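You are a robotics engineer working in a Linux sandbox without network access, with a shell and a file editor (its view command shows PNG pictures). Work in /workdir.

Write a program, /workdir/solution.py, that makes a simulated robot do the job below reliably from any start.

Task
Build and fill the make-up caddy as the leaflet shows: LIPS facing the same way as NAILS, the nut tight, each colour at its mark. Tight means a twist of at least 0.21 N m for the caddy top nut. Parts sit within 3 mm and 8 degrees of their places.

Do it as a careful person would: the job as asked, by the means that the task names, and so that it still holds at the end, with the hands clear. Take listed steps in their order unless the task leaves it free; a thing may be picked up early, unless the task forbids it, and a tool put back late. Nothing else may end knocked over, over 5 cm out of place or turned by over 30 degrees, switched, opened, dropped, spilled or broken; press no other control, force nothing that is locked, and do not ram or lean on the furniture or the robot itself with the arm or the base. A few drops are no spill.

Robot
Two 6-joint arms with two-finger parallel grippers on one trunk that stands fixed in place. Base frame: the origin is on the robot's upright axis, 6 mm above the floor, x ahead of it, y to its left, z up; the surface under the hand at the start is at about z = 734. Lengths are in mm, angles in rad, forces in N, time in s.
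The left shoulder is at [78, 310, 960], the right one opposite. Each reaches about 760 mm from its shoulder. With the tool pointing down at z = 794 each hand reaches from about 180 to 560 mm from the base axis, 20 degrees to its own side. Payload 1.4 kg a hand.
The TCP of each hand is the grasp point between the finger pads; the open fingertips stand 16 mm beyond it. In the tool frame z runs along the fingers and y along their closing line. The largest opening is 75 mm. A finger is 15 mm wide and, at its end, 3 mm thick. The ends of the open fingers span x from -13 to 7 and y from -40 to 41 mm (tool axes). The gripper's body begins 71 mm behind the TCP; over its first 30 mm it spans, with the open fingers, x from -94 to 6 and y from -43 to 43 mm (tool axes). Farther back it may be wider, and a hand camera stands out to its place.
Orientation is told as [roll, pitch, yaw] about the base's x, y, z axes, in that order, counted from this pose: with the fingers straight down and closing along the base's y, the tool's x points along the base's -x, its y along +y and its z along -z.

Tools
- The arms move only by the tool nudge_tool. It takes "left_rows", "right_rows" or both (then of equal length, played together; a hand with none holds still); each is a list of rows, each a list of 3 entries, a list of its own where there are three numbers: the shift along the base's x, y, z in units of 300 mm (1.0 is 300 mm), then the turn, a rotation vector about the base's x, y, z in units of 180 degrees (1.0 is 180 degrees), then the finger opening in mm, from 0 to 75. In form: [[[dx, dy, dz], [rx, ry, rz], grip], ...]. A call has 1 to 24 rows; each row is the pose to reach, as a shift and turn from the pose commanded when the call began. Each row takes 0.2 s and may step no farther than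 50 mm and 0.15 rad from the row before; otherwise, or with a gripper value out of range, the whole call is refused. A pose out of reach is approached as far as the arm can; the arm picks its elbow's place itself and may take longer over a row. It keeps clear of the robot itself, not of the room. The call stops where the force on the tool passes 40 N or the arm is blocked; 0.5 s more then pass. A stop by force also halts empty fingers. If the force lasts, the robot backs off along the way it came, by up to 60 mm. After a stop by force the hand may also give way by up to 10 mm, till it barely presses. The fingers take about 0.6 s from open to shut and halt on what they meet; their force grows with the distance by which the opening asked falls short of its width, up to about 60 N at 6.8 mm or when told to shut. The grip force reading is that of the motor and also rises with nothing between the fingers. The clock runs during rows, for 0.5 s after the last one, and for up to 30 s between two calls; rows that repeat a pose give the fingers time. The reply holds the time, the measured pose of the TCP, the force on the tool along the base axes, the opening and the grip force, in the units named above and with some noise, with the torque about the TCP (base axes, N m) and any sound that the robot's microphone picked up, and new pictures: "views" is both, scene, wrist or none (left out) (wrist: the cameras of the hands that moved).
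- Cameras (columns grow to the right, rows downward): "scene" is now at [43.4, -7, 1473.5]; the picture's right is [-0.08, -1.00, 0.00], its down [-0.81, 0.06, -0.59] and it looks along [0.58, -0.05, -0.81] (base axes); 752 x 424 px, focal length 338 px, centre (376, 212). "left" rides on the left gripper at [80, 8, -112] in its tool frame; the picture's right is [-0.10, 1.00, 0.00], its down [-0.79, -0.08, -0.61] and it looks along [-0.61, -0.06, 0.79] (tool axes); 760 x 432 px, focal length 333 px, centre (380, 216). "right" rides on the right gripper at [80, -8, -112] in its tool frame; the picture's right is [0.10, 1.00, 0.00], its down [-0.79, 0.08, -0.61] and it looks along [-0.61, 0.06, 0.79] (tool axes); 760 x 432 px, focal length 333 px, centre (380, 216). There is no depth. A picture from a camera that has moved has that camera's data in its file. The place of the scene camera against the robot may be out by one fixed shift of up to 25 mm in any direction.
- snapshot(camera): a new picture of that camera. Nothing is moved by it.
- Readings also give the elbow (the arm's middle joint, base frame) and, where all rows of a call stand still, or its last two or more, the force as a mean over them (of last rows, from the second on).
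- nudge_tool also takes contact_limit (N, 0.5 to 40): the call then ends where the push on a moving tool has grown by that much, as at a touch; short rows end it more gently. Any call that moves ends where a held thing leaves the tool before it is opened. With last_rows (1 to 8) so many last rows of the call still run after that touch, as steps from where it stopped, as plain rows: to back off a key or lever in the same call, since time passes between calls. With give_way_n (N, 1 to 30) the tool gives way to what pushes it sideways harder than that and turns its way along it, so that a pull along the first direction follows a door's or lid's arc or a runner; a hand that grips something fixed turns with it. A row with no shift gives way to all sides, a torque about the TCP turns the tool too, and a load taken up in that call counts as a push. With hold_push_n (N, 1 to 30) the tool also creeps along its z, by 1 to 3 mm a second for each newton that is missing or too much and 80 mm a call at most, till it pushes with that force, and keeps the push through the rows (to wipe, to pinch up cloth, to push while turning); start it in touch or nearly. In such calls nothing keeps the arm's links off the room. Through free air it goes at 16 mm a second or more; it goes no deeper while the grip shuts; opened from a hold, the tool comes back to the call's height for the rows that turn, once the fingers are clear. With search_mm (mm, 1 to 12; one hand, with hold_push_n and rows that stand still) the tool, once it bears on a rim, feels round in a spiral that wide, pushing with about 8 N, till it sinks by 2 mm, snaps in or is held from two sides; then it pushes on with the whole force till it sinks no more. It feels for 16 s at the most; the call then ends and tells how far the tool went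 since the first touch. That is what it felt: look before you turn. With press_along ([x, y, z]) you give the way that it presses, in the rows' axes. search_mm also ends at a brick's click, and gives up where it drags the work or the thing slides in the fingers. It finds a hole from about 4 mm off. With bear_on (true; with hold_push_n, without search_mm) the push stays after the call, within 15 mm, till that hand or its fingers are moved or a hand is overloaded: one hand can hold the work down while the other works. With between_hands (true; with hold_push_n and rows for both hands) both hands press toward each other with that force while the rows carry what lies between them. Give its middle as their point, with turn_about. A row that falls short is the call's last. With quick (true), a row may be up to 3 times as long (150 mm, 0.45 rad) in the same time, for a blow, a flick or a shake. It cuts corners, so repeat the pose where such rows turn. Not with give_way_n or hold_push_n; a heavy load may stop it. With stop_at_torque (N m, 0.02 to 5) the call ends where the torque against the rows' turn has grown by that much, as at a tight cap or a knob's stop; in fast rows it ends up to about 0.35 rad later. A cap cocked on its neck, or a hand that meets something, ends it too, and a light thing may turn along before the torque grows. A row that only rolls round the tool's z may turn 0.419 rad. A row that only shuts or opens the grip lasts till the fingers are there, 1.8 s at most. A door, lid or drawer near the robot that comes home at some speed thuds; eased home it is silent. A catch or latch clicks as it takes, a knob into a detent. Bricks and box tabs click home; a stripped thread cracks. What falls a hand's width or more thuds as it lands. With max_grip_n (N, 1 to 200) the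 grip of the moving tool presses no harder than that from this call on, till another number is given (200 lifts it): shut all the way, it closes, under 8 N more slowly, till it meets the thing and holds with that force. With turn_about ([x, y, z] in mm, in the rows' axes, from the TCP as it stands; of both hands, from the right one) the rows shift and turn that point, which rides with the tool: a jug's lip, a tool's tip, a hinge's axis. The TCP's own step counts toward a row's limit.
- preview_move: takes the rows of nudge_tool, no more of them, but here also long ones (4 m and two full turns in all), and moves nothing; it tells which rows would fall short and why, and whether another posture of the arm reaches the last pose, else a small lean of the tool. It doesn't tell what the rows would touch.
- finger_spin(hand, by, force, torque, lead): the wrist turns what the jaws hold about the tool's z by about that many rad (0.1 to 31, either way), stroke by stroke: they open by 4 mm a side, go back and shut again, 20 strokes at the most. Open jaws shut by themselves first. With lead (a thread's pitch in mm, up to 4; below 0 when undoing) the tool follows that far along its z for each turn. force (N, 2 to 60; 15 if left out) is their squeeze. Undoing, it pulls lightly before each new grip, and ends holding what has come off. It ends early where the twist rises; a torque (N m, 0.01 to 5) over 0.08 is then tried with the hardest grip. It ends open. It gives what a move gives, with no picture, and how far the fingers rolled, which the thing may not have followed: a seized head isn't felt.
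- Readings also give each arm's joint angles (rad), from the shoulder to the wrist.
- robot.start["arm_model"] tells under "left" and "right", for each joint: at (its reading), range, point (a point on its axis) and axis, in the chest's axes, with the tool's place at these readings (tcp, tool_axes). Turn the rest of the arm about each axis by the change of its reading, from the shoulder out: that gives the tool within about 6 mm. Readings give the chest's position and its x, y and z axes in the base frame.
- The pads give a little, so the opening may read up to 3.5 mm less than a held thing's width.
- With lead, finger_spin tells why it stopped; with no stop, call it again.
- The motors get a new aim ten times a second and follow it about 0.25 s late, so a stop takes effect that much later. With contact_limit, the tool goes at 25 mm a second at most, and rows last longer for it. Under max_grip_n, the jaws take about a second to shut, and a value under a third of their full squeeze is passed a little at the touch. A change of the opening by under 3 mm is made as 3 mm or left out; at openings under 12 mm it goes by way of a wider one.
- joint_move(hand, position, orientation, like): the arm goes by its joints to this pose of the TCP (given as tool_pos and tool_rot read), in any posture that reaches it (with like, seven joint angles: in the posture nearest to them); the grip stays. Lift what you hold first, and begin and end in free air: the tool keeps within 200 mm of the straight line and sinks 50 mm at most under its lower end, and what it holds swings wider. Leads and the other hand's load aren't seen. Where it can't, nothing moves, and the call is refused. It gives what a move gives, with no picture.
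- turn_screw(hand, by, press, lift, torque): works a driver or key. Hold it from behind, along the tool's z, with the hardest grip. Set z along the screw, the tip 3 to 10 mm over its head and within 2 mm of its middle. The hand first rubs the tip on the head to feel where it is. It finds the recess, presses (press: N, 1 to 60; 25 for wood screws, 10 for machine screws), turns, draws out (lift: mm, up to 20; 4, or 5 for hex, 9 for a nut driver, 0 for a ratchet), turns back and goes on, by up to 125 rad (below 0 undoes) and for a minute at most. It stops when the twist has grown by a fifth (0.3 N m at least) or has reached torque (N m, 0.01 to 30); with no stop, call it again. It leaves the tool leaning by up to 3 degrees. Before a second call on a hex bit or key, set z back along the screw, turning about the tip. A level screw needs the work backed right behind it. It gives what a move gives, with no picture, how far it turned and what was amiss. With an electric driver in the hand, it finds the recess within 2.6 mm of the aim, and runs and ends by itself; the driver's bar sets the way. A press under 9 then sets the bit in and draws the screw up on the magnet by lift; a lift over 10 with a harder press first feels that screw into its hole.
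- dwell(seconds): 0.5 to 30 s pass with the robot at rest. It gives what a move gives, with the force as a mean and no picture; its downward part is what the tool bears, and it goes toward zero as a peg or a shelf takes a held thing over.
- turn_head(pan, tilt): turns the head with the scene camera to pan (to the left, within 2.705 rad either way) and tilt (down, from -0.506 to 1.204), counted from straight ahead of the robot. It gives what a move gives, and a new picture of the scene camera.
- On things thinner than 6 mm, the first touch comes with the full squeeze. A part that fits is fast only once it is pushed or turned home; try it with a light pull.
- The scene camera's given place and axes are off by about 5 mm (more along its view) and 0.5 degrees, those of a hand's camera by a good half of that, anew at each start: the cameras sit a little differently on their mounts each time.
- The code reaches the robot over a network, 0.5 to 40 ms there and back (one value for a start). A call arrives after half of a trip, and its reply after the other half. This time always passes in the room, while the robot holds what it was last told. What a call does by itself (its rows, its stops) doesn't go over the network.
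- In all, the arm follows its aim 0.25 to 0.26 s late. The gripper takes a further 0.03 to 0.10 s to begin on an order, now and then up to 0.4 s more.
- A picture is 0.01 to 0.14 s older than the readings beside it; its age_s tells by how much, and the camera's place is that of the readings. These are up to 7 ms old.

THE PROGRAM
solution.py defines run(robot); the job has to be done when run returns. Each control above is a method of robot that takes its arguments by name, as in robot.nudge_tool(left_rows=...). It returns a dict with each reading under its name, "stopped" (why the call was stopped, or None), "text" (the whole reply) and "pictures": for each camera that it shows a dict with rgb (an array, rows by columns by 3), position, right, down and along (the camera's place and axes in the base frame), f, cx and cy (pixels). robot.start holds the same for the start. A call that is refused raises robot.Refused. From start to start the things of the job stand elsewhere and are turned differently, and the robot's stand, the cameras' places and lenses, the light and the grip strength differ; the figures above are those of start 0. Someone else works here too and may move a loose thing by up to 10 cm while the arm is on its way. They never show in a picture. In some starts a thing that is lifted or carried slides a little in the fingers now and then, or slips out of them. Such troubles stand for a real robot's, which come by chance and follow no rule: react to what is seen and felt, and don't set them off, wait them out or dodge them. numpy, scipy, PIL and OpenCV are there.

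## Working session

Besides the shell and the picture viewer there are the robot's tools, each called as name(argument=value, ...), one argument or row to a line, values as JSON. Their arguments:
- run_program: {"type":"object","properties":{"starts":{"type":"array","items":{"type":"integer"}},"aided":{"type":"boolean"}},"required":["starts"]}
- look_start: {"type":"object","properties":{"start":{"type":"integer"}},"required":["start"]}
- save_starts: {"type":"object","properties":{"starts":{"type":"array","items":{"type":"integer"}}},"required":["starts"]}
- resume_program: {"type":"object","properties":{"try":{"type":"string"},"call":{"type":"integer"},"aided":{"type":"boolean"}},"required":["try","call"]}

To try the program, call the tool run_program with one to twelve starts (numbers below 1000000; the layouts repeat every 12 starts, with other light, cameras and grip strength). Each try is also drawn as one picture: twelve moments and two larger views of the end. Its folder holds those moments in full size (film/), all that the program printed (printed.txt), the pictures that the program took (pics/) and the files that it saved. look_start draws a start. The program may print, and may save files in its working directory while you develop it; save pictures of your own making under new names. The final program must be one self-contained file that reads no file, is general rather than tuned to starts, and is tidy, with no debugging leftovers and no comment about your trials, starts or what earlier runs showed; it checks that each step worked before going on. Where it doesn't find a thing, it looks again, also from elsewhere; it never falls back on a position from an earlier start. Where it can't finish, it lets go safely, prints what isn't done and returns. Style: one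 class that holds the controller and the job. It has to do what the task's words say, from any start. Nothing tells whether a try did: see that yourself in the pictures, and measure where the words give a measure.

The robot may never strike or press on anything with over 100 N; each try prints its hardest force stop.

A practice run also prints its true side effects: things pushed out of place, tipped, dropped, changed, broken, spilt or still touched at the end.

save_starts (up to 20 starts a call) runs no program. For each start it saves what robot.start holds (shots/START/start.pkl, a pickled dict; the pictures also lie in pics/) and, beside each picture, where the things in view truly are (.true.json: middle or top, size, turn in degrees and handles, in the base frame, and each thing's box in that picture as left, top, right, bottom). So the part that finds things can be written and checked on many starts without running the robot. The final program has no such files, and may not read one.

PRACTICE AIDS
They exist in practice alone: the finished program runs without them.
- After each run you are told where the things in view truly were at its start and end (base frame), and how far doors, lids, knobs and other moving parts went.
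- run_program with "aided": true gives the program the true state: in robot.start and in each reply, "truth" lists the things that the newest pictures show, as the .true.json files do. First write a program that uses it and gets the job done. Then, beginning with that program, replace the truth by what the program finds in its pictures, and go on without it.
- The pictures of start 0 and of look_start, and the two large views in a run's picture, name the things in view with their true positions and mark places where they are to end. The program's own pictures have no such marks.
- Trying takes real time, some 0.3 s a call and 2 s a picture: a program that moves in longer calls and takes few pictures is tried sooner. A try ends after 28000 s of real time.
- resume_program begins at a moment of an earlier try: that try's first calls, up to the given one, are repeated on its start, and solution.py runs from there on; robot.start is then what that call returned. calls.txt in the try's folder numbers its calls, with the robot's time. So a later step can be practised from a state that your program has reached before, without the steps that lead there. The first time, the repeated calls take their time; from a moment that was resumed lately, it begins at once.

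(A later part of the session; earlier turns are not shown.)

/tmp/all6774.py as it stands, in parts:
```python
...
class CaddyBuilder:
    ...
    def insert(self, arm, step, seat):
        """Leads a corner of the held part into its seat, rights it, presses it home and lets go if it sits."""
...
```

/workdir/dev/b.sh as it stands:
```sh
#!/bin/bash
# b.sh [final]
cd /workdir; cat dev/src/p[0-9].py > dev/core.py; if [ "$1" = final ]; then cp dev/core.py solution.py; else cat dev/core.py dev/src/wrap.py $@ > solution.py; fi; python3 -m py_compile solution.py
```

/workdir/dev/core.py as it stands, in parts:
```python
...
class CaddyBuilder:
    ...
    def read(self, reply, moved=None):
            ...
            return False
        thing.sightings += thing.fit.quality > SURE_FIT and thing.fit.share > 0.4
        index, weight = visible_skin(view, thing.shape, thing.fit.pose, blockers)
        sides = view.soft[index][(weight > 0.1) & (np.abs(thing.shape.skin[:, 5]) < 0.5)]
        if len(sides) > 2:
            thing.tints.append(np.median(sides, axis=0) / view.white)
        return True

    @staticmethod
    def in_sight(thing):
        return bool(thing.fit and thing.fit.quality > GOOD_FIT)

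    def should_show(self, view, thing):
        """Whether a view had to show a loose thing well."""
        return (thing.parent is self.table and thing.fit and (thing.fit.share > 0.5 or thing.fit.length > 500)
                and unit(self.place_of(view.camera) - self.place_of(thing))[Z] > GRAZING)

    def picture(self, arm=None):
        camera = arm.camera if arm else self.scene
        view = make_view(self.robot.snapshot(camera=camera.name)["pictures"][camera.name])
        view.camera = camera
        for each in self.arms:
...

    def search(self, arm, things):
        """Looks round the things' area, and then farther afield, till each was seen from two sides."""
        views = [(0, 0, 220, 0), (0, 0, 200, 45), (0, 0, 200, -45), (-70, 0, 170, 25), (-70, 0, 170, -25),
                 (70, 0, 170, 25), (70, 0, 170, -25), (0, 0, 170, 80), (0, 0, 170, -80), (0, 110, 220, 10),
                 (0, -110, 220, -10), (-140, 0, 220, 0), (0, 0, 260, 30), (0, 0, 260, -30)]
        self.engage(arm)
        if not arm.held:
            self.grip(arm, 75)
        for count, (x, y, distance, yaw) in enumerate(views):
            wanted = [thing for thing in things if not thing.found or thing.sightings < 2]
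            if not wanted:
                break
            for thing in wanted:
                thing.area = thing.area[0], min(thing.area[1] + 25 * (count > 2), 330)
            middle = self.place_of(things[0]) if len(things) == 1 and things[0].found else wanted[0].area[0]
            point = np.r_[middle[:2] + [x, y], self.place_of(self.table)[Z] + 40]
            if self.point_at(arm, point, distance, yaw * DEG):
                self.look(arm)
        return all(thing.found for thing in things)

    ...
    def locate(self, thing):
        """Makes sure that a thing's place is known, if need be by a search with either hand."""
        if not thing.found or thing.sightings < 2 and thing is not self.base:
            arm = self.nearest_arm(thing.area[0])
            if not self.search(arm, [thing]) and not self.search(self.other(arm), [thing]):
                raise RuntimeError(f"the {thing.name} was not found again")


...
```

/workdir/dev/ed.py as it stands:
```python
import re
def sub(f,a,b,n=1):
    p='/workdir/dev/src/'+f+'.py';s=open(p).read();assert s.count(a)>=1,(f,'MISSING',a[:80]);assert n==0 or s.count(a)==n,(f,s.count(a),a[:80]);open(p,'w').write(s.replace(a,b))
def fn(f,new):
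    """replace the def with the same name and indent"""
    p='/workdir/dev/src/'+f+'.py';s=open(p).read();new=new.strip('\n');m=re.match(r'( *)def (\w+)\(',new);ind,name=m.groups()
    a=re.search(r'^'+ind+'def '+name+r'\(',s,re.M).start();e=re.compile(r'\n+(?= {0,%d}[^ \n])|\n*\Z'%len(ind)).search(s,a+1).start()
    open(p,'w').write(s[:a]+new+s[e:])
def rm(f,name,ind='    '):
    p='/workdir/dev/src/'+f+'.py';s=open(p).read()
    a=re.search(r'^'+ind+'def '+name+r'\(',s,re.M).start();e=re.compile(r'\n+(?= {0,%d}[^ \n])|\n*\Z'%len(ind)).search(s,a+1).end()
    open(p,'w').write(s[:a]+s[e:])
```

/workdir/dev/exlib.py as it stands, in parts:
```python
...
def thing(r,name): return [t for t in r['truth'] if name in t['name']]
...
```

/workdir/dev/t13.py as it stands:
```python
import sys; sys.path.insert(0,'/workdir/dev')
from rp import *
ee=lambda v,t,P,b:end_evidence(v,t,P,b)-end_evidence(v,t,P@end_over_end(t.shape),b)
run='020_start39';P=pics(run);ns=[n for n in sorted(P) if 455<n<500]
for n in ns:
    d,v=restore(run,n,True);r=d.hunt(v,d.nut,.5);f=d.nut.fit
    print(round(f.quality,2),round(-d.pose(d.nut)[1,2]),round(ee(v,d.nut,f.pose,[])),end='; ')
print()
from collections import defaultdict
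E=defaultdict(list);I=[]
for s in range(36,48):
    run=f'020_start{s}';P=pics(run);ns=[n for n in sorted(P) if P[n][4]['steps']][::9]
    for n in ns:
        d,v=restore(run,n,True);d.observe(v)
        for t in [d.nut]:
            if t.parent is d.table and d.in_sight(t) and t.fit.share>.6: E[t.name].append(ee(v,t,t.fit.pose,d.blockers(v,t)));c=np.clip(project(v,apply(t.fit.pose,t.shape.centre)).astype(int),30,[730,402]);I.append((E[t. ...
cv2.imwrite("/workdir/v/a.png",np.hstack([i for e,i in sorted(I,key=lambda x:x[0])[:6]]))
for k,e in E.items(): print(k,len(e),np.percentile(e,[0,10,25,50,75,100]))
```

View /workdir/v/a.png

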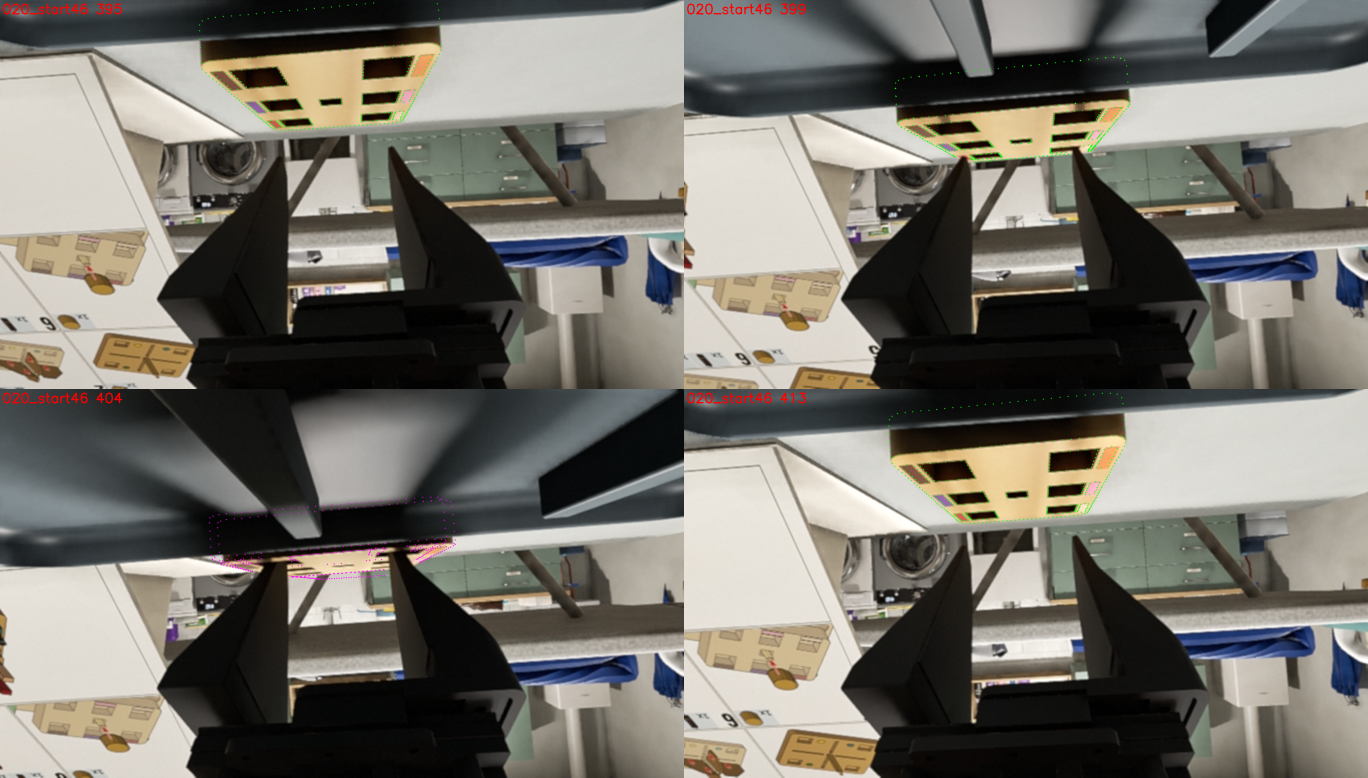

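```bash
cd /workdir/dev; sed -i 's/end_over_end(t.shape)/turn_about(t.shape.centre,[math.pi,0,0])/' t13.py; python3 t13.py; cd ..; dev/b.sh dev/x4.py; cat > dev/lint.py <<'E'
import ast,builtins,sys,re
src=open('/workdir/dev/core.py').read();t=ast.parse(src)
defs={n.name for n in ast.walk(t) if isinstance(n,(ast.FunctionDef,ast.ClassDef))}
stored={n.id for n in ast.walk(t) if isinstance(n,ast.Name) and isinstance(n.ctx,ast.Store)}|{a.arg for a in ast.walk(t) if isinstance(a,ast.arg)}|{(a.asname or a.name) for n in ast.walk(t) if isinstance(n,(ast.Import,ast.ImportFrom)) for a in n.names}
used={n.id for n in ast.walk(t) if isinstance(n,ast.Name) and isinstance(n.ctx,ast.Load)};attrs={n.attr for n in ast.walk(t) if isinstance(n,ast.Attribute)}
print('undefined',used-defs-stored-set(dir(builtins)));print('unused',(defs|stored)-used-attrs)
sa={n.attr for n in ast.walk(t) if isinstance(n,ast.Attribute) and isinstance(n.value,ast.Name) and n.value.id=='self' and isinstance(n.ctx,ast.Store)}
print('self?',{n.attr for n in ast.walk(t) if isinstance(n,ast.Attribute) and isinstance(n.value,ast.Name) and n.value.id=='self'}-sa-defs)
print('long',[i+1 for i,l in enumerate(src.split('\n')) if len(l)>120])
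E
python3 dev/lint.py
```

```text
0.9 1 4; 0.84 1 3; 0.92 1 5; 0.84 1 25; 0.67 -1 -27; 0.88 1 -1; 0.8 -1 0; 0.91 1 20; 0.81 1 31; 0.92 1 2; 0.86 1 -1; 0.92 1 3; 0.85 1 22; 0.88 1 6; 0.86 -1 1; 0.87 1 28; 
nut 52 [ 0.   3.3  7.3 11.9 21.1 62.9]
undefined {'trouble'}
unused {'_', '__init__'}
self? set()
long [367, 442, 481, 483, 1090, 1091, 1508, 1593, 1616, 1657, 1658, 1674, 1895, 1905]
```

```bash
cd /workdir/dev; python3 - <<'E'
import sys; sys.path.insert(0,'/workdir/dev')
from ed import *
sub('p5','if not thing.found or thing.sightings < 2]','if not self.is_certain(thing)]')
sub('p5','    def search(self','''    @staticmethod
    def is_certain(thing):
        """Whether a thing was seen well twice, and which of its ends is which."""
        return thing.found and thing.sightings >= 2 and thing.ends > 12

    def search(self''')
sub('p5','till each was seen from two sides.','till each is certain.')
sub('p6','if not thing.found or thing.sightings < 2 and thing is not self.base:','if not (thing.found if thing is self.base else self.is_certain(thing)):')
E
cd ..; dev/b.sh dev/x4.py; python3 dev/lint.py | head -3
```

```text
undefined {'trouble'}
unused {'_', '__init__'}
self? set()
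```

run_program(
  starts=[48,49,50,51,52,53,54,55,56,57,58,59],
  aided=true,
)

```text
start 48: the program ran to its end; ended at 1892 s after 948 calls; force stops 0; side effects: none; picture: runs/021_start48/film.png
truly, at the start (base frame, mm): caddy base middle [544.0, -30.0, 802.0], turned -16.0 degrees; caddy divider middle [478.0, 287.0, 788.0], turned -93.0 degrees; caddy divider middle [513.0, 286.0, 788.0], turned -93.0 degrees; caddy divider middle [548.0, 284.0, 788.0], turned -93.0 degrees; caddy divider middle [583.0, 283.0, 788.0], turned -93.0 degrees; teal nail varnish middle [584.0, -369.0, 782.0], turned -83.0 degrees; yellow nail varnish middle [586.0, -269.0, 782.0], turned -103.0 degrees; blue nail varnish middle [633.0, -420.0, 782.0], turned -76.0 degrees; green nail varnish middle [635.0, -320.0, 782.0], turned -96.0 degrees; caddy top tier middle [720.0, 246.0, 766.0], turned 9.0 degrees; beige square lipstick middle [510.0, -342.0, 782.0], turned -91.0 degrees; pink square lipstick middle [448.0, -406.0, 782.0], turned -91.0 degrees; orange square lipstick middle [511.0, -277.0, 782.0], turned -91.0 degrees; red square lipstick middle [450.0, -341.0, 782.0], turned -91.0 degrees; purple square lipstick middle [508.0, -407.0, 782.0], turned -91.0 degrees; brown square lipstick middle [451.0, -276.0, 782.0], turned -91.0 degrees
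truly, at the end (base frame, mm): caddy base middle [332.0, 28.0, 802.0], turned -67.0 degrees; caddy divider middle [352.0, -19.0, 791.0], turned -67.0 degrees; caddy divider middle [261.0, 188.0, 742.0], turned -58.0 degrees; caddy divider middle [377.0, 47.0, 791.0], turned 23.0 degrees; caddy divider middle [285.0, 9.0, 791.0], turned -157.0 degrees; teal nail varnish middle [242.0, 66.0, 785.0], turned 23.0 degrees; yellow nail varnish middle [296.0, -63.0, 785.0], turned -68.0 degrees; blue nail varnish middle [367.0, 118.0, 785.0], turned -67.0 degrees; green nail varnish middle [422.0, -11.0, 785.0], turned -67.0 degrees; caddy top tier middle [332.0, 27.0, 842.0], turned -67.0 degrees; beige square lipstick middle [289.0, 53.0, 875.0], turned 23.0 degrees; pink square lipstick middle [305.0, 17.0, 875.0], turned -157.0 degrees; orange square lipstick middle [320.0, -20.0, 875.0], turned -158.0 degrees; red square lipstick middle [343.0, 75.0, 875.0], turned 112.0 degrees; purple square lipstick middle [359.0, 39.0, 875.0], turned -68.0 degrees; brown square lipstick middle [374.0, 2.0, 875.0], turned -69.0 degrees
Setback with the divider: it slipped out of the fingers.
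Setback with the divider: it cannot be taken where it is.
Setback with the divider: it cannot be taken where it is.
Setback with the divider: it cannot be taken where it is.
Setback with the divider: it cannot be taken where it is.
Setback with the divider: it cannot be taken where it is.
Setback with the divider: it cannot be taken where it is.
Setback with the divider: it cannot be taken where it is.
Setback with the divider: it cannot be taken where it is.
Setback with the divider: it cannot be taken where it is.
Setback with the divider: it cannot be taken where it is.
Setback with the divider: it cannot be taken where it is.
Setback with the divider: it cannot be taken where it is.
Setback with the divider: it cannot be taken where it is.
GAVE UP divider
Setback with the yellow varnish: it slipped out of the fingers.
Setback with the nut: it slipped out of the fingers.
Setback with the red lipstick: it slipped out of the fingers.
Setback with the pink lipstick: it slipped out of the fingers.
The caddy is built and filled.

start 49: the program ran to its end; ended at 1175 s after 581 calls; force stops 0; side effects: none; picture: runs/021_start49/film.png
truly, at the start (base frame, mm): caddy base middle [490.0, -249.0, 807.0], turned -79.0 degrees; caddy divider middle [450.0, 95.0, 794.0], turned -101.0 degrees; caddy divider middle [484.0, 88.0, 794.0], turned -101.0 degrees; caddy divider middle [518.0, 81.0, 794.0], turned -101.0 degrees; caddy divider middle [553.0, 75.0, 794.0], turned -101.0 degrees; teal nail varnish middle [446.0, -558.0, 788.0], turned -100.0 degrees; yellow nail varnish middle [478.0, -463.0, 788.0], turned -120.0 degrees; blue nail varnish middle [478.0, -621.0, 788.0], turned -93.0 degrees; green nail varnish middle [510.0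, -527.0, 788.0], turned -113.0 degrees; caddy top tier middle [667.0, 134.0, 772.0], turned 110.0 degrees; beige square lipstick middle [383.0, -511.0, 788.0], turned -108.0 degrees; pink square lipstick middle [306.0, -553.0, 788.0], turned -108.0 degrees; orange square lipstick middle [404.0, -449.0, 788.0], turned -108.0 degrees; red square lipstick middle [326.0, -492.0, 788.0], turned -108.0 degrees; purple square lipstick middle [363.0, -572.0, 788.0], turned -108.0 degrees; brown square lipstick middle [347.0, -430.0, 788.0], turned -108.0 degrees
truly, at the end (base frame, mm): caddy base middle [339.0, -200.0, 807.0], turned -4.0 degrees; caddy divider middle [389.0, -202.0, 797.0], turned -4.0 degrees; caddy divider middle [289.0, -195.0, 797.0], turned 176.0 degrees; caddy divider middle [343.0, -149.0, 797.0], turned 86.0 degrees; caddy divider middle [550.0, 90.0, 784.0], turned -39.0 degrees; teal nail varnish middle [275.0, -344.0, 760.0], turned -116.0 degrees; yellow nail varnish middle [404.0, -273.0, 791.0], turned -94.0 degrees; blue nail varnish middle [275.0, -127.0, 791.0], turned 85.0 degrees; green nail varnish middle [414.0, -137.0, 791.0], turned -95.0 degrees; caddy top tier middle [339.0, -200.0, 848.0], turned -4.0 degrees; beige square lipstick middle [296.0, -230.0, 878.0], turned -4.0 degrees; pink square lipstick middle [336.0, -233.0, 878.0], turned -4.0 degrees; orange square lipstick middle [376.0, -235.0, 878.0], turned -94.0 degrees; red square lipstick middle [158.0, -462.0, 755.0], turned 43.0 degrees; purple square lipstick middle [341.0, -175.0, 884.0], turned -4.0 degrees; brown square lipstick middle [380.0, -178.0, 884.0], turned -4.0 degrees
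rnish: it cannot be taken where it is.
Setback with the teal varnish: it cannot be taken where it is.
Setback with the teal varnish: it cannot be taken where it is.
Setback with the teal varnish: it cannot be taken where it is.
Setback with the teal varnish: it cannot be taken where it is.
Setback with the teal varnish: it cannot be taken where it is.
Setback with the teal varnish: it cannot be taken where it is.
Setback with the teal varnish: it cannot be taken where it is.
GAVE UP teal varnish
Setback with the nut: it slipped out of the fingers.
Setback with the nut: it cannot be taken where it is.
Setback with the nut: it cannot be taken where it is.
Setback with the nut: it cannot be taken where it is.
Setback with the nut: it cannot be taken where it is.
Setback with the nut: it cannot be taken where it is.
Setback with the nut: it cannot be taken where it is.
Setback with the nut: it cannot be taken where it is.
Setback with the nut: it cannot be taken where it is.
Setback with the nut: it cannot be taken where it is.
Setback with the nut: it cannot be taken where it is.
Setback with the nut: it cannot be taken where it is.
Setback with the nut: it cannot be taken where it is.
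Setback with the nut: it cannot be taken where it is.
Setback with the nut: it cannot be taken where it is.
Setback with the nut: it cannot be taken where it is.
GAVE UP nut
Setback with the red lipstick: it slipped out of the fingers.
Setback with the red lipstick: it cannot be taken where it is.
Setback with the red lipstick: it cannot be taken where it is.
Setback with the red lipstick: it cannot be taken where it is.
Setback with the red lipstick: it cannot be taken where it is.
Setback with the red lipstick: it cannot be taken where it is.
Setback with the red lipstick: it cannot be taken where it is.
Setback with the red lipstick: it cannot be taken where it is.
Setback with the red lipstick: it cannot be taken where it is.
Setback with the red lipstick: it cannot be taken where it is.
Setback with the red lipstick: it cannot be taken where it is.
Setback with the red lipstick: it cannot be taken where it is.
Setback with the red lipstick: it cannot be taken where it is.
Setback with the red lipstick: it cannot be taken where it is.
Setback with the red lipstick: it cannot be taken where it is.
Setback with the red lipstick: it cannot be taken where it is.
GAVE UP red lipstick
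Setback with the orange lipstick: it slipped out of the fingers.
The caddy is built and filled.

start 50: the program ran to its end; ended at 1770 s after 849 calls; force stops 0; side effects: mc beige is still touched; picture: runs/021_start50/film.png
truly, at the start (base frame, mm): caddy base middle [492.0, 21.0, 792.0], turned -158.0 degrees; caddy divider middle [388.0, 367.0, 778.0], turned -84.0 degrees; caddy divider middle [423.0, 370.0, 778.0], turned -84.0 degrees; caddy divider middle [458.0, 374.0, 778.0], turned -84.0 degrees; caddy divider middle [493.0, 378.0, 778.0], turned -84.0 degrees; teal nail varnish middle [634.0, -260.0, 773.0], turned -76.0 degrees; yellow nail varnish middle [624.0, -161.0, 773.0], turned -96.0 degrees; blue nail varnish middle [688.0, -305.0, 773.0], turned -69.0 degrees; green nail varnish middle [678.0, -205.0, 773.0], turned -89.0 degrees; caddy top tier middle [580.0, 343.0, 757.0], turned -99.0 degrees; beige square lipstick middle [557.0, -242.0, 773.0], turned -84.0 degrees; pink square lipstick middle [503.0, -313.0, 773.0], turned -84.0 degrees; orange square lipstick middle [550.0, -178.0, 773.0], turned -84.0 degrees; red square lipstick middle [497.0, -248.0, 773.0], turned -84.0 degrees; purple square lipstick middle [563.0, -307.0, 773.0], turned -84.0 degrees; brown square lipstick middle [490.0, -184.0, 773.0], turned -84.0 degrees
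truly, at the end (base frame, mm): caddy base middle [332.0, 20.0, 792.0], turned -158.0 degrees; caddy divider middle [388.0, 367.0, 778.0], turned -84.0 degrees; caddy divider middle [286.0, 1.0, 781.0], turned -158.0 degrees; caddy divider middle [378.0, 39.0, 782.0], turned 22.0 degrees; caddy divider middle [351.0, -26.0, 781.0], turned -68.0 degrees; teal nail varnish middle [371.0, 110.0, 776.0], turned -67.0 degrees; yellow nail varnish middle [242.0, 57.0, 776.0], turned 22.0 degrees; blue nail varnish middle [653.0, -174.0, 751.0], turned -31.0 degrees; green nail varnish middle [294.0, -69.0, 776.0], turned 23.0 degrees; caddy top tier middle [332.0, 19.0, 833.0], turned -157.0 degrees; beige square lipstick middle [505.0, -240.0, 756.0], turned 1.0 degrees; pink square lipstick middle [321.0, 46.0, 866.0], turned 113.0 degrees; orange square lipstick middle [284.0, 31.0, 866.0], turned -71.0 degrees; red square lipstick middle [380.0, 8.0, 866.0], turned -157.0 degrees; purple square lipstick middle [343.0, -8.0, 866.0], turned 21.0 degrees; brown square lipstick middle [306.0, -23.0, 866.0], turned -160.0 degrees
ack with the divider: it cannot be taken where it is.
Setback with the divider: it cannot be taken where it is.
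Setback with the divider: it cannot be taken where it is.
Setback with the divider: it cannot be taken where it is.
GAVE UP divider
Setback with the blue varnish: it slipped out of the fingers.
Setback with the blue varnish: it cannot be taken where it is.
Setback with the blue varnish: it cannot be taken where it is.
Setback with the blue varnish: it cannot be taken where it is.
Setback with the blue varnish: it cannot be taken where it is.
Setback with the blue varnish: it cannot be taken where it is.
Setback with the blue varnish: it cannot be taken where it is.
Setback with the blue varnish: it cannot be taken where it is.
Setback with the blue varnish: it cannot be taken where it is.
Setback with the blue varnish: it cannot be taken where it is.
Setback with the blue varnish: it cannot be taken where it is.
Setback with the blue varnish: it cannot be taken where it is.
Setback with the blue varnish: it cannot be taken where it is.
Setback with the blue varnish: it cannot be taken where it is.
Setback with the blue varnish: it cannot be taken where it is.
Setback with the blue varnish: it cannot be taken where it is.
GAVE UP blue varnish
Setback with the nut: it slipped out of the fingers.
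Setback with the red lipstick: it slipped out of the fingers.
Setback with the beige lipstick: it slipped out of the fingers.
Setback with the beige lipstick: a place is out of reach.
Setback with the beige lipstick: there is no place to set it down.
Setback with the beige lipstick: there is no place to set it down.
Setback with the beige lipstick: there is no place to set it down.
Setback with the beige lipstick: there is no place to set it down.
Setback with the beige lipstick: there is no place to set it down.
Setback with the beige lipstick: there is no place to set it down.
Setback with the beige lipstick: there is no place to set it down.
Setback with the beige lipstick: there is no place to set it down.
Setback with the beige lipstick: there is no place to set it down.
Setback with the beige lipstick: there is no place to set it down.
Setback with the beige lipstick: there is no place to set it down.
Setback with the beige lipstick: there is no place to set it down.
Setback with the beige lipstick: there is no place to set it down.
GAVE UP beige lipstick
The caddy is built and filled.
The hands could not be cleared: there is no place to set it down.

start 51: the program ran to its end; ended at 1508 s after 754 calls; force stops 0; side effects: none; picture: runs/021_start51/film.png
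truly, at the start (base frame, mm): caddy base middle [494.0, -63.0, 801.0], turned -97.0 degrees; caddy divider middle [480.0, 280.0, 787.0], turned -93.0 degrees; caddy divider middle [515.0, 278.0, 787.0], turned -93.0 degrees; caddy divider middle [550.0, 276.0, 787.0], turned -93.0 degrees; caddy divider middle [585.0, 275.0, 787.0], turned -93.0 degrees; teal nail varnish middle [555.0, -355.0, 782.0], turned -82.0 degrees; yellow nail varnish middle [555.0, -255.0, 782.0], turned -102.0 degrees; blue nail varnish middle [605.0, -405.0, 782.0], turned -75.0 degrees; green nail varnish middle [605.0, -305.0, 782.0], turned -95.0 degrees; caddy top tier middle [683.0, 308.0, 766.0], turned -43.0 degrees; beige square lipstick middle [480.0, -329.0, 782.0], turned -90.0 degrees; pink square lipstick middle [420.0, -394.0, 782.0], turned -90.0 degrees; orange square lipstick middle [480.0, -264.0, 782.0], turned -90.0 degrees; red square lipstick middle [420.0, -329.0, 782.0], turned -90.0 degrees; purple square lipstick middle [480.0, -394.0, 782.0], turned -90.0 degrees; brown square lipstick middle [420.0, -264.0, 782.0], turned -90.0 degrees
truly, at the end (base frame, mm): caddy base middle [324.0, 24.0, 801.0], turned -157.0 degrees; caddy divider middle [277.0, 5.0, 790.0], turned -157.0 degrees; caddy divider middle [370.0, 44.0, 790.0], turned 22.0 degrees; caddy divider middle [343.0, -23.0, 790.0], turned -67.0 degrees; caddy divider middle [305.0, 70.0, 790.0], turned 112.0 degrees; teal nail varnish middle [362.0, 114.0, 785.0], turned -67.0 degrees; yellow nail varnish middle [233.0, 60.0, 785.0], turned 23.0 degrees; blue nail varnish middle [414.0, -12.0, 785.0], turned -66.0 degrees; green nail varnish middle [358.0, -209.0, 754.0], turned -1.0 degrees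; caddy top tier middle [324.0, 24.0, 842.0], turned -158.0 degrees; beige square lipstick middle [350.0, 65.0, 875.0], turned 112.0 degrees; pink square lipstick middle [387.0, 229.0, 749.0], turned 80.0 degrees; orange square lipstick middle [276.0, 36.0, 875.0], turned -160.0 degrees; red square lipstick middle [371.0, 11.0, 875.0], turned -69.0 degrees; purple square lipstick middle [392.0, -260.0, 759.0], turned 3.0 degrees; brown square lipstick middle [297.0, -18.0, 875.0], turned -67.0 degrees
e nut: it cannot be taken where it is.
Setback with the nut: it cannot be taken where it is.
Setback with the nut: it cannot be taken where it is.
Setback with the nut: it cannot be taken where it is.
Setback with the nut: it cannot be taken where it is.
Setback with the nut: it cannot be taken where it is.
Setback with the nut: it cannot be taken where it is.
Setback with the nut: it cannot be taken where it is.
Setback with the nut: it cannot be taken where it is.
Setback with the nut: it cannot be taken where it is.
GAVE UP nut
Setback with the purple lipstick: it slipped out of the fingers.
Setback with the purple lipstick: it cannot be taken where it is.
Setback with the purple lipstick: it cannot be taken where it is.
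Setback with the purple lipstick: it cannot be taken where it is.
Setback with the purple lipstick: it cannot be taken where it is.
Setback with the purple lipstick: it cannot be taken where it is.
Setback with the purple lipstick: it cannot be taken where it is.
Setback with the purple lipstick: it cannot be taken where it is.
Setback with the purple lipstick: it cannot be taken where it is.
Setback with the purple lipstick: it cannot be taken where it is.
Setback with the purple lipstick: it cannot be taken where it is.
Setback with the purple lipstick: it cannot be taken where it is.
Setback with the purple lipstick: it cannot be taken where it is.
Setback with the purple lipstick: it cannot be taken where it is.
Setback with the purple lipstick: it cannot be taken where it is.
Setback with the purple lipstick: it cannot be taken where it is.
GAVE UP purple lipstick
Setback with the pink lipstick: it slipped out of the fingers.
Setback with the pink lipstick: it cannot be taken where it is.
Setback with the pink lipstick: it cannot be taken where it is.
Setback with the pink lipstick: it cannot be taken where it is.
Setback with the pink lipstick: it cannot be taken where it is.
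Setback with the pink lipstick: it cannot be taken where it is.
Setback with the pink lipstick: it cannot be taken where it is.
Setback with the pink lipstick: it cannot be taken where it is.
Setback with the pink lipstick: it cannot be taken where it is.
Setback with the pink lipstick: it cannot be taken where it is.
Setback with the pink lipstick: it cannot be taken where it is.
Setback with the pink lipstick: it cannot be taken where it is.
Setback with the pink lipstick: it cannot be taken where it is.
GAVE UP pink lipstick
The caddy is built and filled.

start 52: the program ran to its end; ended at 1971 s after 948 calls; force stops 0; side effects: none; picture: runs/021_start52/film.png
truly, at the start (base frame, mm): caddy base middle [505.0, -37.0, 807.0], turned -107.0 degrees; caddy divider middle [406.0, 276.0, 793.0], turned -83.0 degrees; caddy divider middle [441.0, 280.0, 793.0], turned -83.0 degrees; caddy divider middle [476.0, 284.0, 793.0], turned -83.0 degrees; caddy divider middle [511.0, 288.0, 793.0], turned -83.0 degrees; teal nail varnish middle [632.0, -347.0, 788.0], turned -77.0 degrees; yellow nail varnish middle [623.0, -247.0, 788.0], turned -97.0 degrees; blue nail varnish middle [686.0, -392.0, 788.0], turned -70.0 degrees; green nail varnish middle [677.0, -293.0, 788.0], turned -90.0 degrees; caddy top tier middle [622.0, 367.0, 772.0], turned 28.0 degrees; beige square lipstick middle [555.0, -329.0, 788.0], turned -85.0 degrees; pink square lipstick middle [501.0, -399.0, 788.0], turned -85.0 degrees; orange square lipstick middle [549.0, -264.0, 788.0], turned -85.0 degrees; red square lipstick middle [495.0, -334.0, 788.0], turned -85.0 degrees; purple square lipstick middle [561.0, -394.0, 788.0], turned -85.0 degrees; brown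 square lipstick middle [489.0, -270.0, 788.0], turned -85.0 degrees
truly, at the end (base frame, mm): caddy base middle [323.0, -21.0, 807.0], turned -78.0 degrees; caddy divider middle [333.0, -70.0, 796.0], turned -78.0 degrees; caddy divider middle [313.0, 27.0, 796.0], turned 101.0 degrees; caddy divider middle [277.0, 197.0, 787.0], turned 180.0 degrees; caddy divider middle [274.0, -31.0, 796.0], turned -168.0 degrees; teal nail varnish middle [243.0, 33.0, 791.0], turned 12.0 degrees; yellow nail varnish middle [271.0, -103.0, 791.0], turned 11.0 degrees; blue nail varnish middle [375.0, 61.0, 791.0], turned -77.0 degrees; green nail varnish middle [403.0, -76.0, 791.0], turned -78.0 degrees; caddy top tier middle [323.0, -21.0, 848.0], turned -75.0 degrees; beige square lipstick middle [284.0, 9.0, 881.0], turned 15.0 degrees; pink square lipstick middle [295.0, -29.0, 881.0], turned 106.0 degrees; orange square lipstick middle [306.0, -68.0, 881.0], turned -75.0 degrees; red square lipstick middle [340.0, 24.0, 881.0], turned 104.0 degrees; purple square lipstick middle [351.0, -13.0, 881.0], turned -74.0 degrees; brown square lipstick middle [361.0, -53.0, 881.0], turned 105.0 degrees
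Setback with the divider: it slipped out of the fingers.
Setback with the divider: a place is out of reach.
GAVE UP divider
Setback with the teal varnish: it slipped out of the fingers.
Setback with the nut: it slipped out of the fingers.
Setback with the brown lipstick: it slipped out of the fingers.
Setback with the pink lipstick: it slipped out of the fingers.
The caddy is built and filled.

start 53: the program ran to its end; ended at 2283 s after 1185 calls; force stops 0; side effects: none; picture: runs/021_start53/film.png
truly, at the start (base frame, mm): caddy base middle [476.0, 43.0, 797.0], turned 135.0 degrees; caddy divider middle [434.0, 359.0, 784.0], turned -88.0 degrees; caddy divider middle [469.0, 360.0, 784.0], turned -88.0 degrees; caddy divider middle [504.0, 362.0, 784.0], turned -88.0 degrees; caddy divider middle [539.0, 363.0, 784.0], turned -88.0 degrees; teal nail varnish middle [608.0, -267.0, 778.0], turned -79.0 degrees; yellow nail varnish middle [603.0, -167.0, 778.0], turned -99.0 degrees; blue nail varnish middle [660.0, -315.0, 778.0], turned -72.0 degrees; green nail varnish middle [655.0, -215.0, 778.0], turned -92.0 degrees; caddy top tier middle [628.0, 403.0, 762.0], turned 57.0 degrees; beige square lipstick middle [532.0, -246.0, 778.0], turned -87.0 degrees; pink square lipstick middle [475.0, -314.0, 778.0], turned -87.0 degrees; orange square lipstick middle [528.0, -181.0, 778.0], turned -87.0 degrees; red square lipstick middle [472.0, -249.0, 778.0], turned -87.0 degrees; purple square lipstick middle [535.0, -311.0, 778.0], turned -87.0 degrees; brown square lipstick middle [469.0, -184.0, 778.0], turned -87.0 degrees
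truly, at the end (base frame, mm): caddy base middle [339.0, 37.0, 797.0], turned 43.0 degrees; caddy divider middle [376.0, 72.0, 787.0], turned 43.0 degrees; caddy divider middle [302.0, 4.0, 787.0], turned -137.0 degrees; caddy divider middle [305.0, 74.0, 787.0], turned 133.0 degrees; caddy divider middle [374.0, 1.0, 787.0], turned -47.0 degrees; teal nail varnish middle [335.0, -60.0, 781.0], turned 43.0 degrees; yellow nail varnish middle [437.0, 36.0, 781.0], turned -47.0 degrees; blue nail varnish middle [242.0, 38.0, 781.0], turned 44.0 degrees; green nail varnish middle [508.0, 0.0, 750.0], turned 157.0 degrees; caddy top tier middle [339.0, 38.0, 838.0], turned 43.0 degrees; beige square lipstick middle [330.0, -11.0, 871.0], turned -46.0 degrees; pink square lipstick middle [359.0, 16.0, 871.0], turned 44.0 degrees; orange square lipstick middle [388.0, 44.0, 871.0], turned -136.0 degrees; red square lipstick middle [291.0, 32.0, 871.0], turned -48.0 degrees; purple square lipstick middle [320.0, 59.0, 871.0], turned 44.0 degrees; brown square lipstick middle [349.0, 86.0, 871.0], turned -47.0 degrees
Setback with the divider: it slipped out of the fingers.
Setback with the green varnish: it slipped out of the fingers.
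Setback with the green varnish: it cannot be taken where it is.
Setback with the green varnish: it cannot be taken where it is.
Setback with the green varnish: it cannot be taken where it is.
Setback with the green varnish: it cannot be taken where it is.
Setback with the green varnish: it cannot be taken where it is.
Setback with the green varnish: it cannot be taken where it is.
Setback with the green varnish: it cannot be taken where it is.
Setback with the green varnish: it cannot be taken where it is.
Setback with the green varnish: it cannot be taken where it is.
Setback with the green varnish: it cannot be taken where it is.
Setback with the green varnish: it cannot be taken where it is.
Setback with the green varnish: it cannot be taken where it is.
Setback with the green varnish: it cannot be taken where it is.
Setback with the green varnish: it cannot be taken where it is.
Setback with the green varnish: it cannot be taken where it is.
GAVE UP green varnish
Setback with the nut: it slipped out of the fingers.
Setback with the nut: it cannot be taken where it is.
Setback with the nut: it cannot be taken where it is.
Setback with the nut: it cannot be taken where it is.
Setback with the nut: it cannot be taken where it is.
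Setback with the nut: it cannot be taken where it is.
Setback with the nut: it cannot be taken where it is.
Setback with the nut: it cannot be taken where it is.
Setback with the nut: it cannot be taken where it is.
Setback with the nut: it cannot be taken where it is.
Setback with the nut: it cannot be taken where it is.
Setback with the nut: it cannot be taken where it is.
Setback with the nut: it cannot be taken where it is.
GAVE UP nut
Setback with the red lipstick: it slipped out of the fingers.
Setback with the pink lipstick: it slipped out of the fingers.
The caddy is built and filled.

start 54: the program ran to its end; ended at 271 s after 134 calls; force stops 0; side effects: mc divider0 is still touched; picture: runs/021_start54/film.png
truly, at the start (base frame, mm): caddy base middle [544.0, -52.0, 811.0], turned -106.0 degrees; caddy divider middle [465.0, 296.0, 798.0], turned -93.0 degrees; caddy divider middle [500.0, 295.0, 798.0], turned -93.0 degrees; caddy divider middle [535.0, 293.0, 798.0], turned -93.0 degrees; caddy divider middle [570.0, 291.0, 798.0], turned -93.0 degrees; teal nail varnish middle [572.0, -353.0, 792.0], turned -78.0 degrees; yellow nail varnish middle [565.0, -253.0, 792.0], turned -98.0 degrees; blue nail varnish middle [625.0, -399.0, 792.0], turned -71.0 degrees; green nail varnish middle [618.0, -299.0, 792.0], turned -91.0 degrees; caddy top tier middle [684.0, 343.0, 776.0], turned -120.0 degrees; beige square lipstick middle [495.0, -333.0, 792.0], turned -86.0 degrees; pink square lipstick middle [440.0, -402.0, 792.0], turned -86.0 degrees; orange square lipstick middle [491.0, -268.0, 792.0], turned -86.0 degrees; red square lipstick middle [435.0, -337.0, 792.0], turned -86.0 degrees; purple square lipstick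 middle [500.0, -398.0, 792.0], turned -86.0 degrees; brown square lipstick middle [431.0, -272.0, 792.0], turned -86.0 degrees
truly, at the end (base frame, mm): caddy base middle [320.0, 30.0, 811.0], turned -61.0 degrees; caddy divider middle [459.0, 82.0, 789.0], turned 54.0 degrees; caddy divider middle [500.0, 295.0, 798.0], turned -93.0 degrees; caddy divider middle [535.0, 293.0, 798.0], turned -93.0 degrees; caddy divider middle [570.0, 291.0, 798.0], turned -93.0 degrees; teal nail varnish middle [572.0, -353.0, 792.0], turned -78.0 degrees; yellow nail varnish middle [565.0, -253.0, 792.0], turned -98.0 degrees; blue nail varnish middle [625.0, -399.0, 792.0], turned -71.0 degrees; green nail varnish middle [618.0, -299.0, 792.0], turned -91.0 degrees; caddy top tier middle [684.0, 343.0, 776.0], turned -120.0 degrees; beige square lipstick middle [495.0, -333.0, 792.0], turned -86.0 degrees; pink square lipstick middle [440.0, -402.0, 792.0], turned -86.0 degrees; orange square lipstick middle [491.0, -268.0, 792.0], turned -86.0 degrees; red square lipstick middle [435.0, -337.0, 792.0], turned -86.0 degrees; purple square lipstick middle [500.0, -398.0, 792.0], turned -86.0 degrees; brown square lipstick middle [431.0, -272.0, 792.0], turned -86.0 degrees
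t down.
Setback with the yellow varnish: there is no place to set it down.
Setback with the yellow varnish: there is no place to set it down.
Setback with the yellow varnish: there is no place to set it down.
Setback with the yellow varnish: there is no place to set it down.
GAVE UP yellow varnish
Setback with the teal varnish: there is no place to set it down.
Setback with the teal varnish: there is no place to set it down.
Setback with the teal varnish: there is no place to set it down.
Setback with the teal varnish: there is no place to set it down.
Setback with the teal varnish: there is no place to set it down.
Setback with the teal varnish: there is no place to set it down.
Setback with the teal varnish: there is no place to set it down.
Setback with the teal varnish: there is no place to set it down.
Setback with the teal varnish: there is no place to set it down.
Setback with the teal varnish: there is no place to set it down.
Setback with the teal varnish: there is no place to set it down.
Setback with the teal varnish: there is no place to set it down.
Setback with the teal varnish: there is no place to set it down.
Setback with the teal varnish: there is no place to set it down.
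Setback with the teal varnish: there is no place to set it down.
Setback with the teal varnish: there is no place to set it down.
GAVE UP teal varnish
Setback with the tier: there is no place to set it down.
Setback with the tier: there is no place to set it down.
Setback with the tier: there is no place to set it down.
Setback with the tier: there is no place to set it down.
Setback with the tier: there is no place to set it down.
Setback with the tier: there is no place to set it down.
Setback with the tier: there is no place to set it down.
Setback with the tier: there is no place to set it down.
Setback with the tier: there is no place to set it down.
Setback with the tier: there is no place to set it down.
Setback with the tier: there is no place to set it down.
Setback with the tier: there is no place to set it down.
Setback with the tier: there is no place to set it down.
Setback with the tier: there is no place to set it down.
Setback with the tier: there is no place to set it down.
Setback with the tier: there is no place to set it down.
GAVE UP tier
Stopped: the tier could not be put in. Not done: nut, brown lipstick, purple lipstick, red lipstick, orange lipstick, pink lipstick, beige lipstick.
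The hands could not be cleared: there is no place to set it down.

start 55: the program ran to its end; ended at 417 s after 223 calls; force stops 0; side effects: mc divider2 is still touched; picture: runs/021_start55/film.png
truly, at the start (base frame, mm): caddy base middle [539.0, -39.0, 799.0], turned 28.0 degrees; caddy divider middle [387.0, 303.0, 785.0], turned -83.0 degrees; caddy divider middle [422.0, 307.0, 785.0], turned -83.0 degrees; caddy divider middle [457.0, 311.0, 785.0], turned -83.0 degrees; caddy divider middle [491.0, 316.0, 785.0], turned -83.0 degrees; teal nail varnish middle [598.0, -332.0, 780.0], turned -74.0 degrees; yellow nail varnish middle [584.0, -233.0, 780.0], turned -94.0 degrees; blue nail varnish middle [654.0, -375.0, 780.0], turned -67.0 degrees; green nail varnish middle [640.0, -276.0, 780.0], turned -87.0 degrees; caddy top tier middle [582.0, 344.0, 764.0], turned -146.0 degrees; beige square lipstick middle [520.0, -318.0, 780.0], turned -82.0 degrees; pink square lipstick middle [469.0, -390.0, 780.0], turned -82.0 degrees; orange square lipstick middle [511.0, -253.0, 780.0], turned -82.0 degrees; red square lipstick middle [461.0, -326.0, 780.0], turned -82.0 degrees; purple square lipstick middle [529.0, -382.0, 780.0], turned -82.0 degrees; brown square lipstick middle [452.0, -261.0, 780.0], turned -82.0 degrees
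truly, at the end (base frame, mm): caddy base middle [337.0, 5.0, 799.0], turned 28.0 degrees; caddy divider middle [382.0, 28.0, 788.0], turned 28.0 degrees; caddy divider middle [293.0, -18.0, 788.0], turned -152.0 degrees; caddy divider middle [279.0, 250.0, 768.0], turned 169.0 degrees; caddy divider middle [491.0, 316.0, 785.0], turned -83.0 degrees; teal nail varnish middle [598.0, -332.0, 780.0], turned -74.0 degrees; yellow nail varnish middle [584.0, -233.0, 780.0], turned -94.0 degrees; blue nail varnish middle [654.0, -375.0, 780.0], turned -67.0 degrees; green nail varnish middle [640.0, -276.0, 780.0], turned -87.0 degrees; caddy top tier middle [582.0, 344.0, 764.0], turned -146.0 degrees; beige square lipstick middle [520.0, -318.0, 780.0], turned -82.0 degrees; pink square lipstick middle [469.0, -390.0, 780.0], turned -82.0 degrees; orange square lipstick middle [511.0, -253.0, 780.0], turned -82.0 degrees; red square lipstick middle [461.0, -326.0, 780.0], turned -82.0 degrees; purple square lipstick middle [529.0, -382.0, 780.0], turned -82.0 degrees; brown square lipstick middle [452.0, -261.0, 780.0], turned -82.0 degrees
t down.
Setback with the yellow varnish: there is no place to set it down.
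Setback with the yellow varnish: there is no place to set it down.
Setback with the yellow varnish: there is no place to set it down.
Setback with the yellow varnish: there is no place to set it down.
GAVE UP yellow varnish
Setback with the teal varnish: there is no place to set it down.
Setback with the teal varnish: there is no place to set it down.
Setback with the teal varnish: there is no place to set it down.
Setback with the teal varnish: there is no place to set it down.
Setback with the teal varnish: there is no place to set it down.
Setback with the teal varnish: there is no place to set it down.
Setback with the teal varnish: there is no place to set it down.
Setback with the teal varnish: there is no place to set it down.
Setback with the teal varnish: there is no place to set it down.
Setback with the teal varnish: there is no place to set it down.
Setback with the teal varnish: there is no place to set it down.
Setback with the teal varnish: there is no place to set it down.
Setback with the teal varnish: there is no place to set it down.
Setback with the teal varnish: there is no place to set it down.
Setback with the teal varnish: there is no place to set it down.
Setback with the teal varnish: there is no place to set it down.
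GAVE UP teal varnish
Setback with the tier: there is no place to set it down.
Setback with the tier: there is no place to set it down.
Setback with the tier: there is no place to set it down.
Setback with the tier: there is no place to set it down.
Setback with the tier: there is no place to set it down.
Setback with the tier: there is no place to set it down.
Setback with the tier: there is no place to set it down.
Setback with the tier: there is no place to set it down.
Setback with the tier: there is no place to set it down.
Setback with the tier: there is no place to set it down.
Setback with the tier: there is no place to set it down.
Setback with the tier: there is no place to set it down.
Setback with the tier: there is no place to set it down.
Setback with the tier: there is no place to set it down.
Setback with the tier: there is no place to set it down.
Setback with the tier: there is no place to set it down.
GAVE UP tier
Stopped: the tier could not be put in. Not done: nut, brown lipstick, purple lipstick, red lipstick, orange lipstick, pink lipstick, beige lipstick.
The hands could not be cleared: there is no place to set it down.

start 56: the program ran to its end; ended at 1596 s after 795 calls; force stops 0; side effects: none; picture: runs/021_start56/film.png
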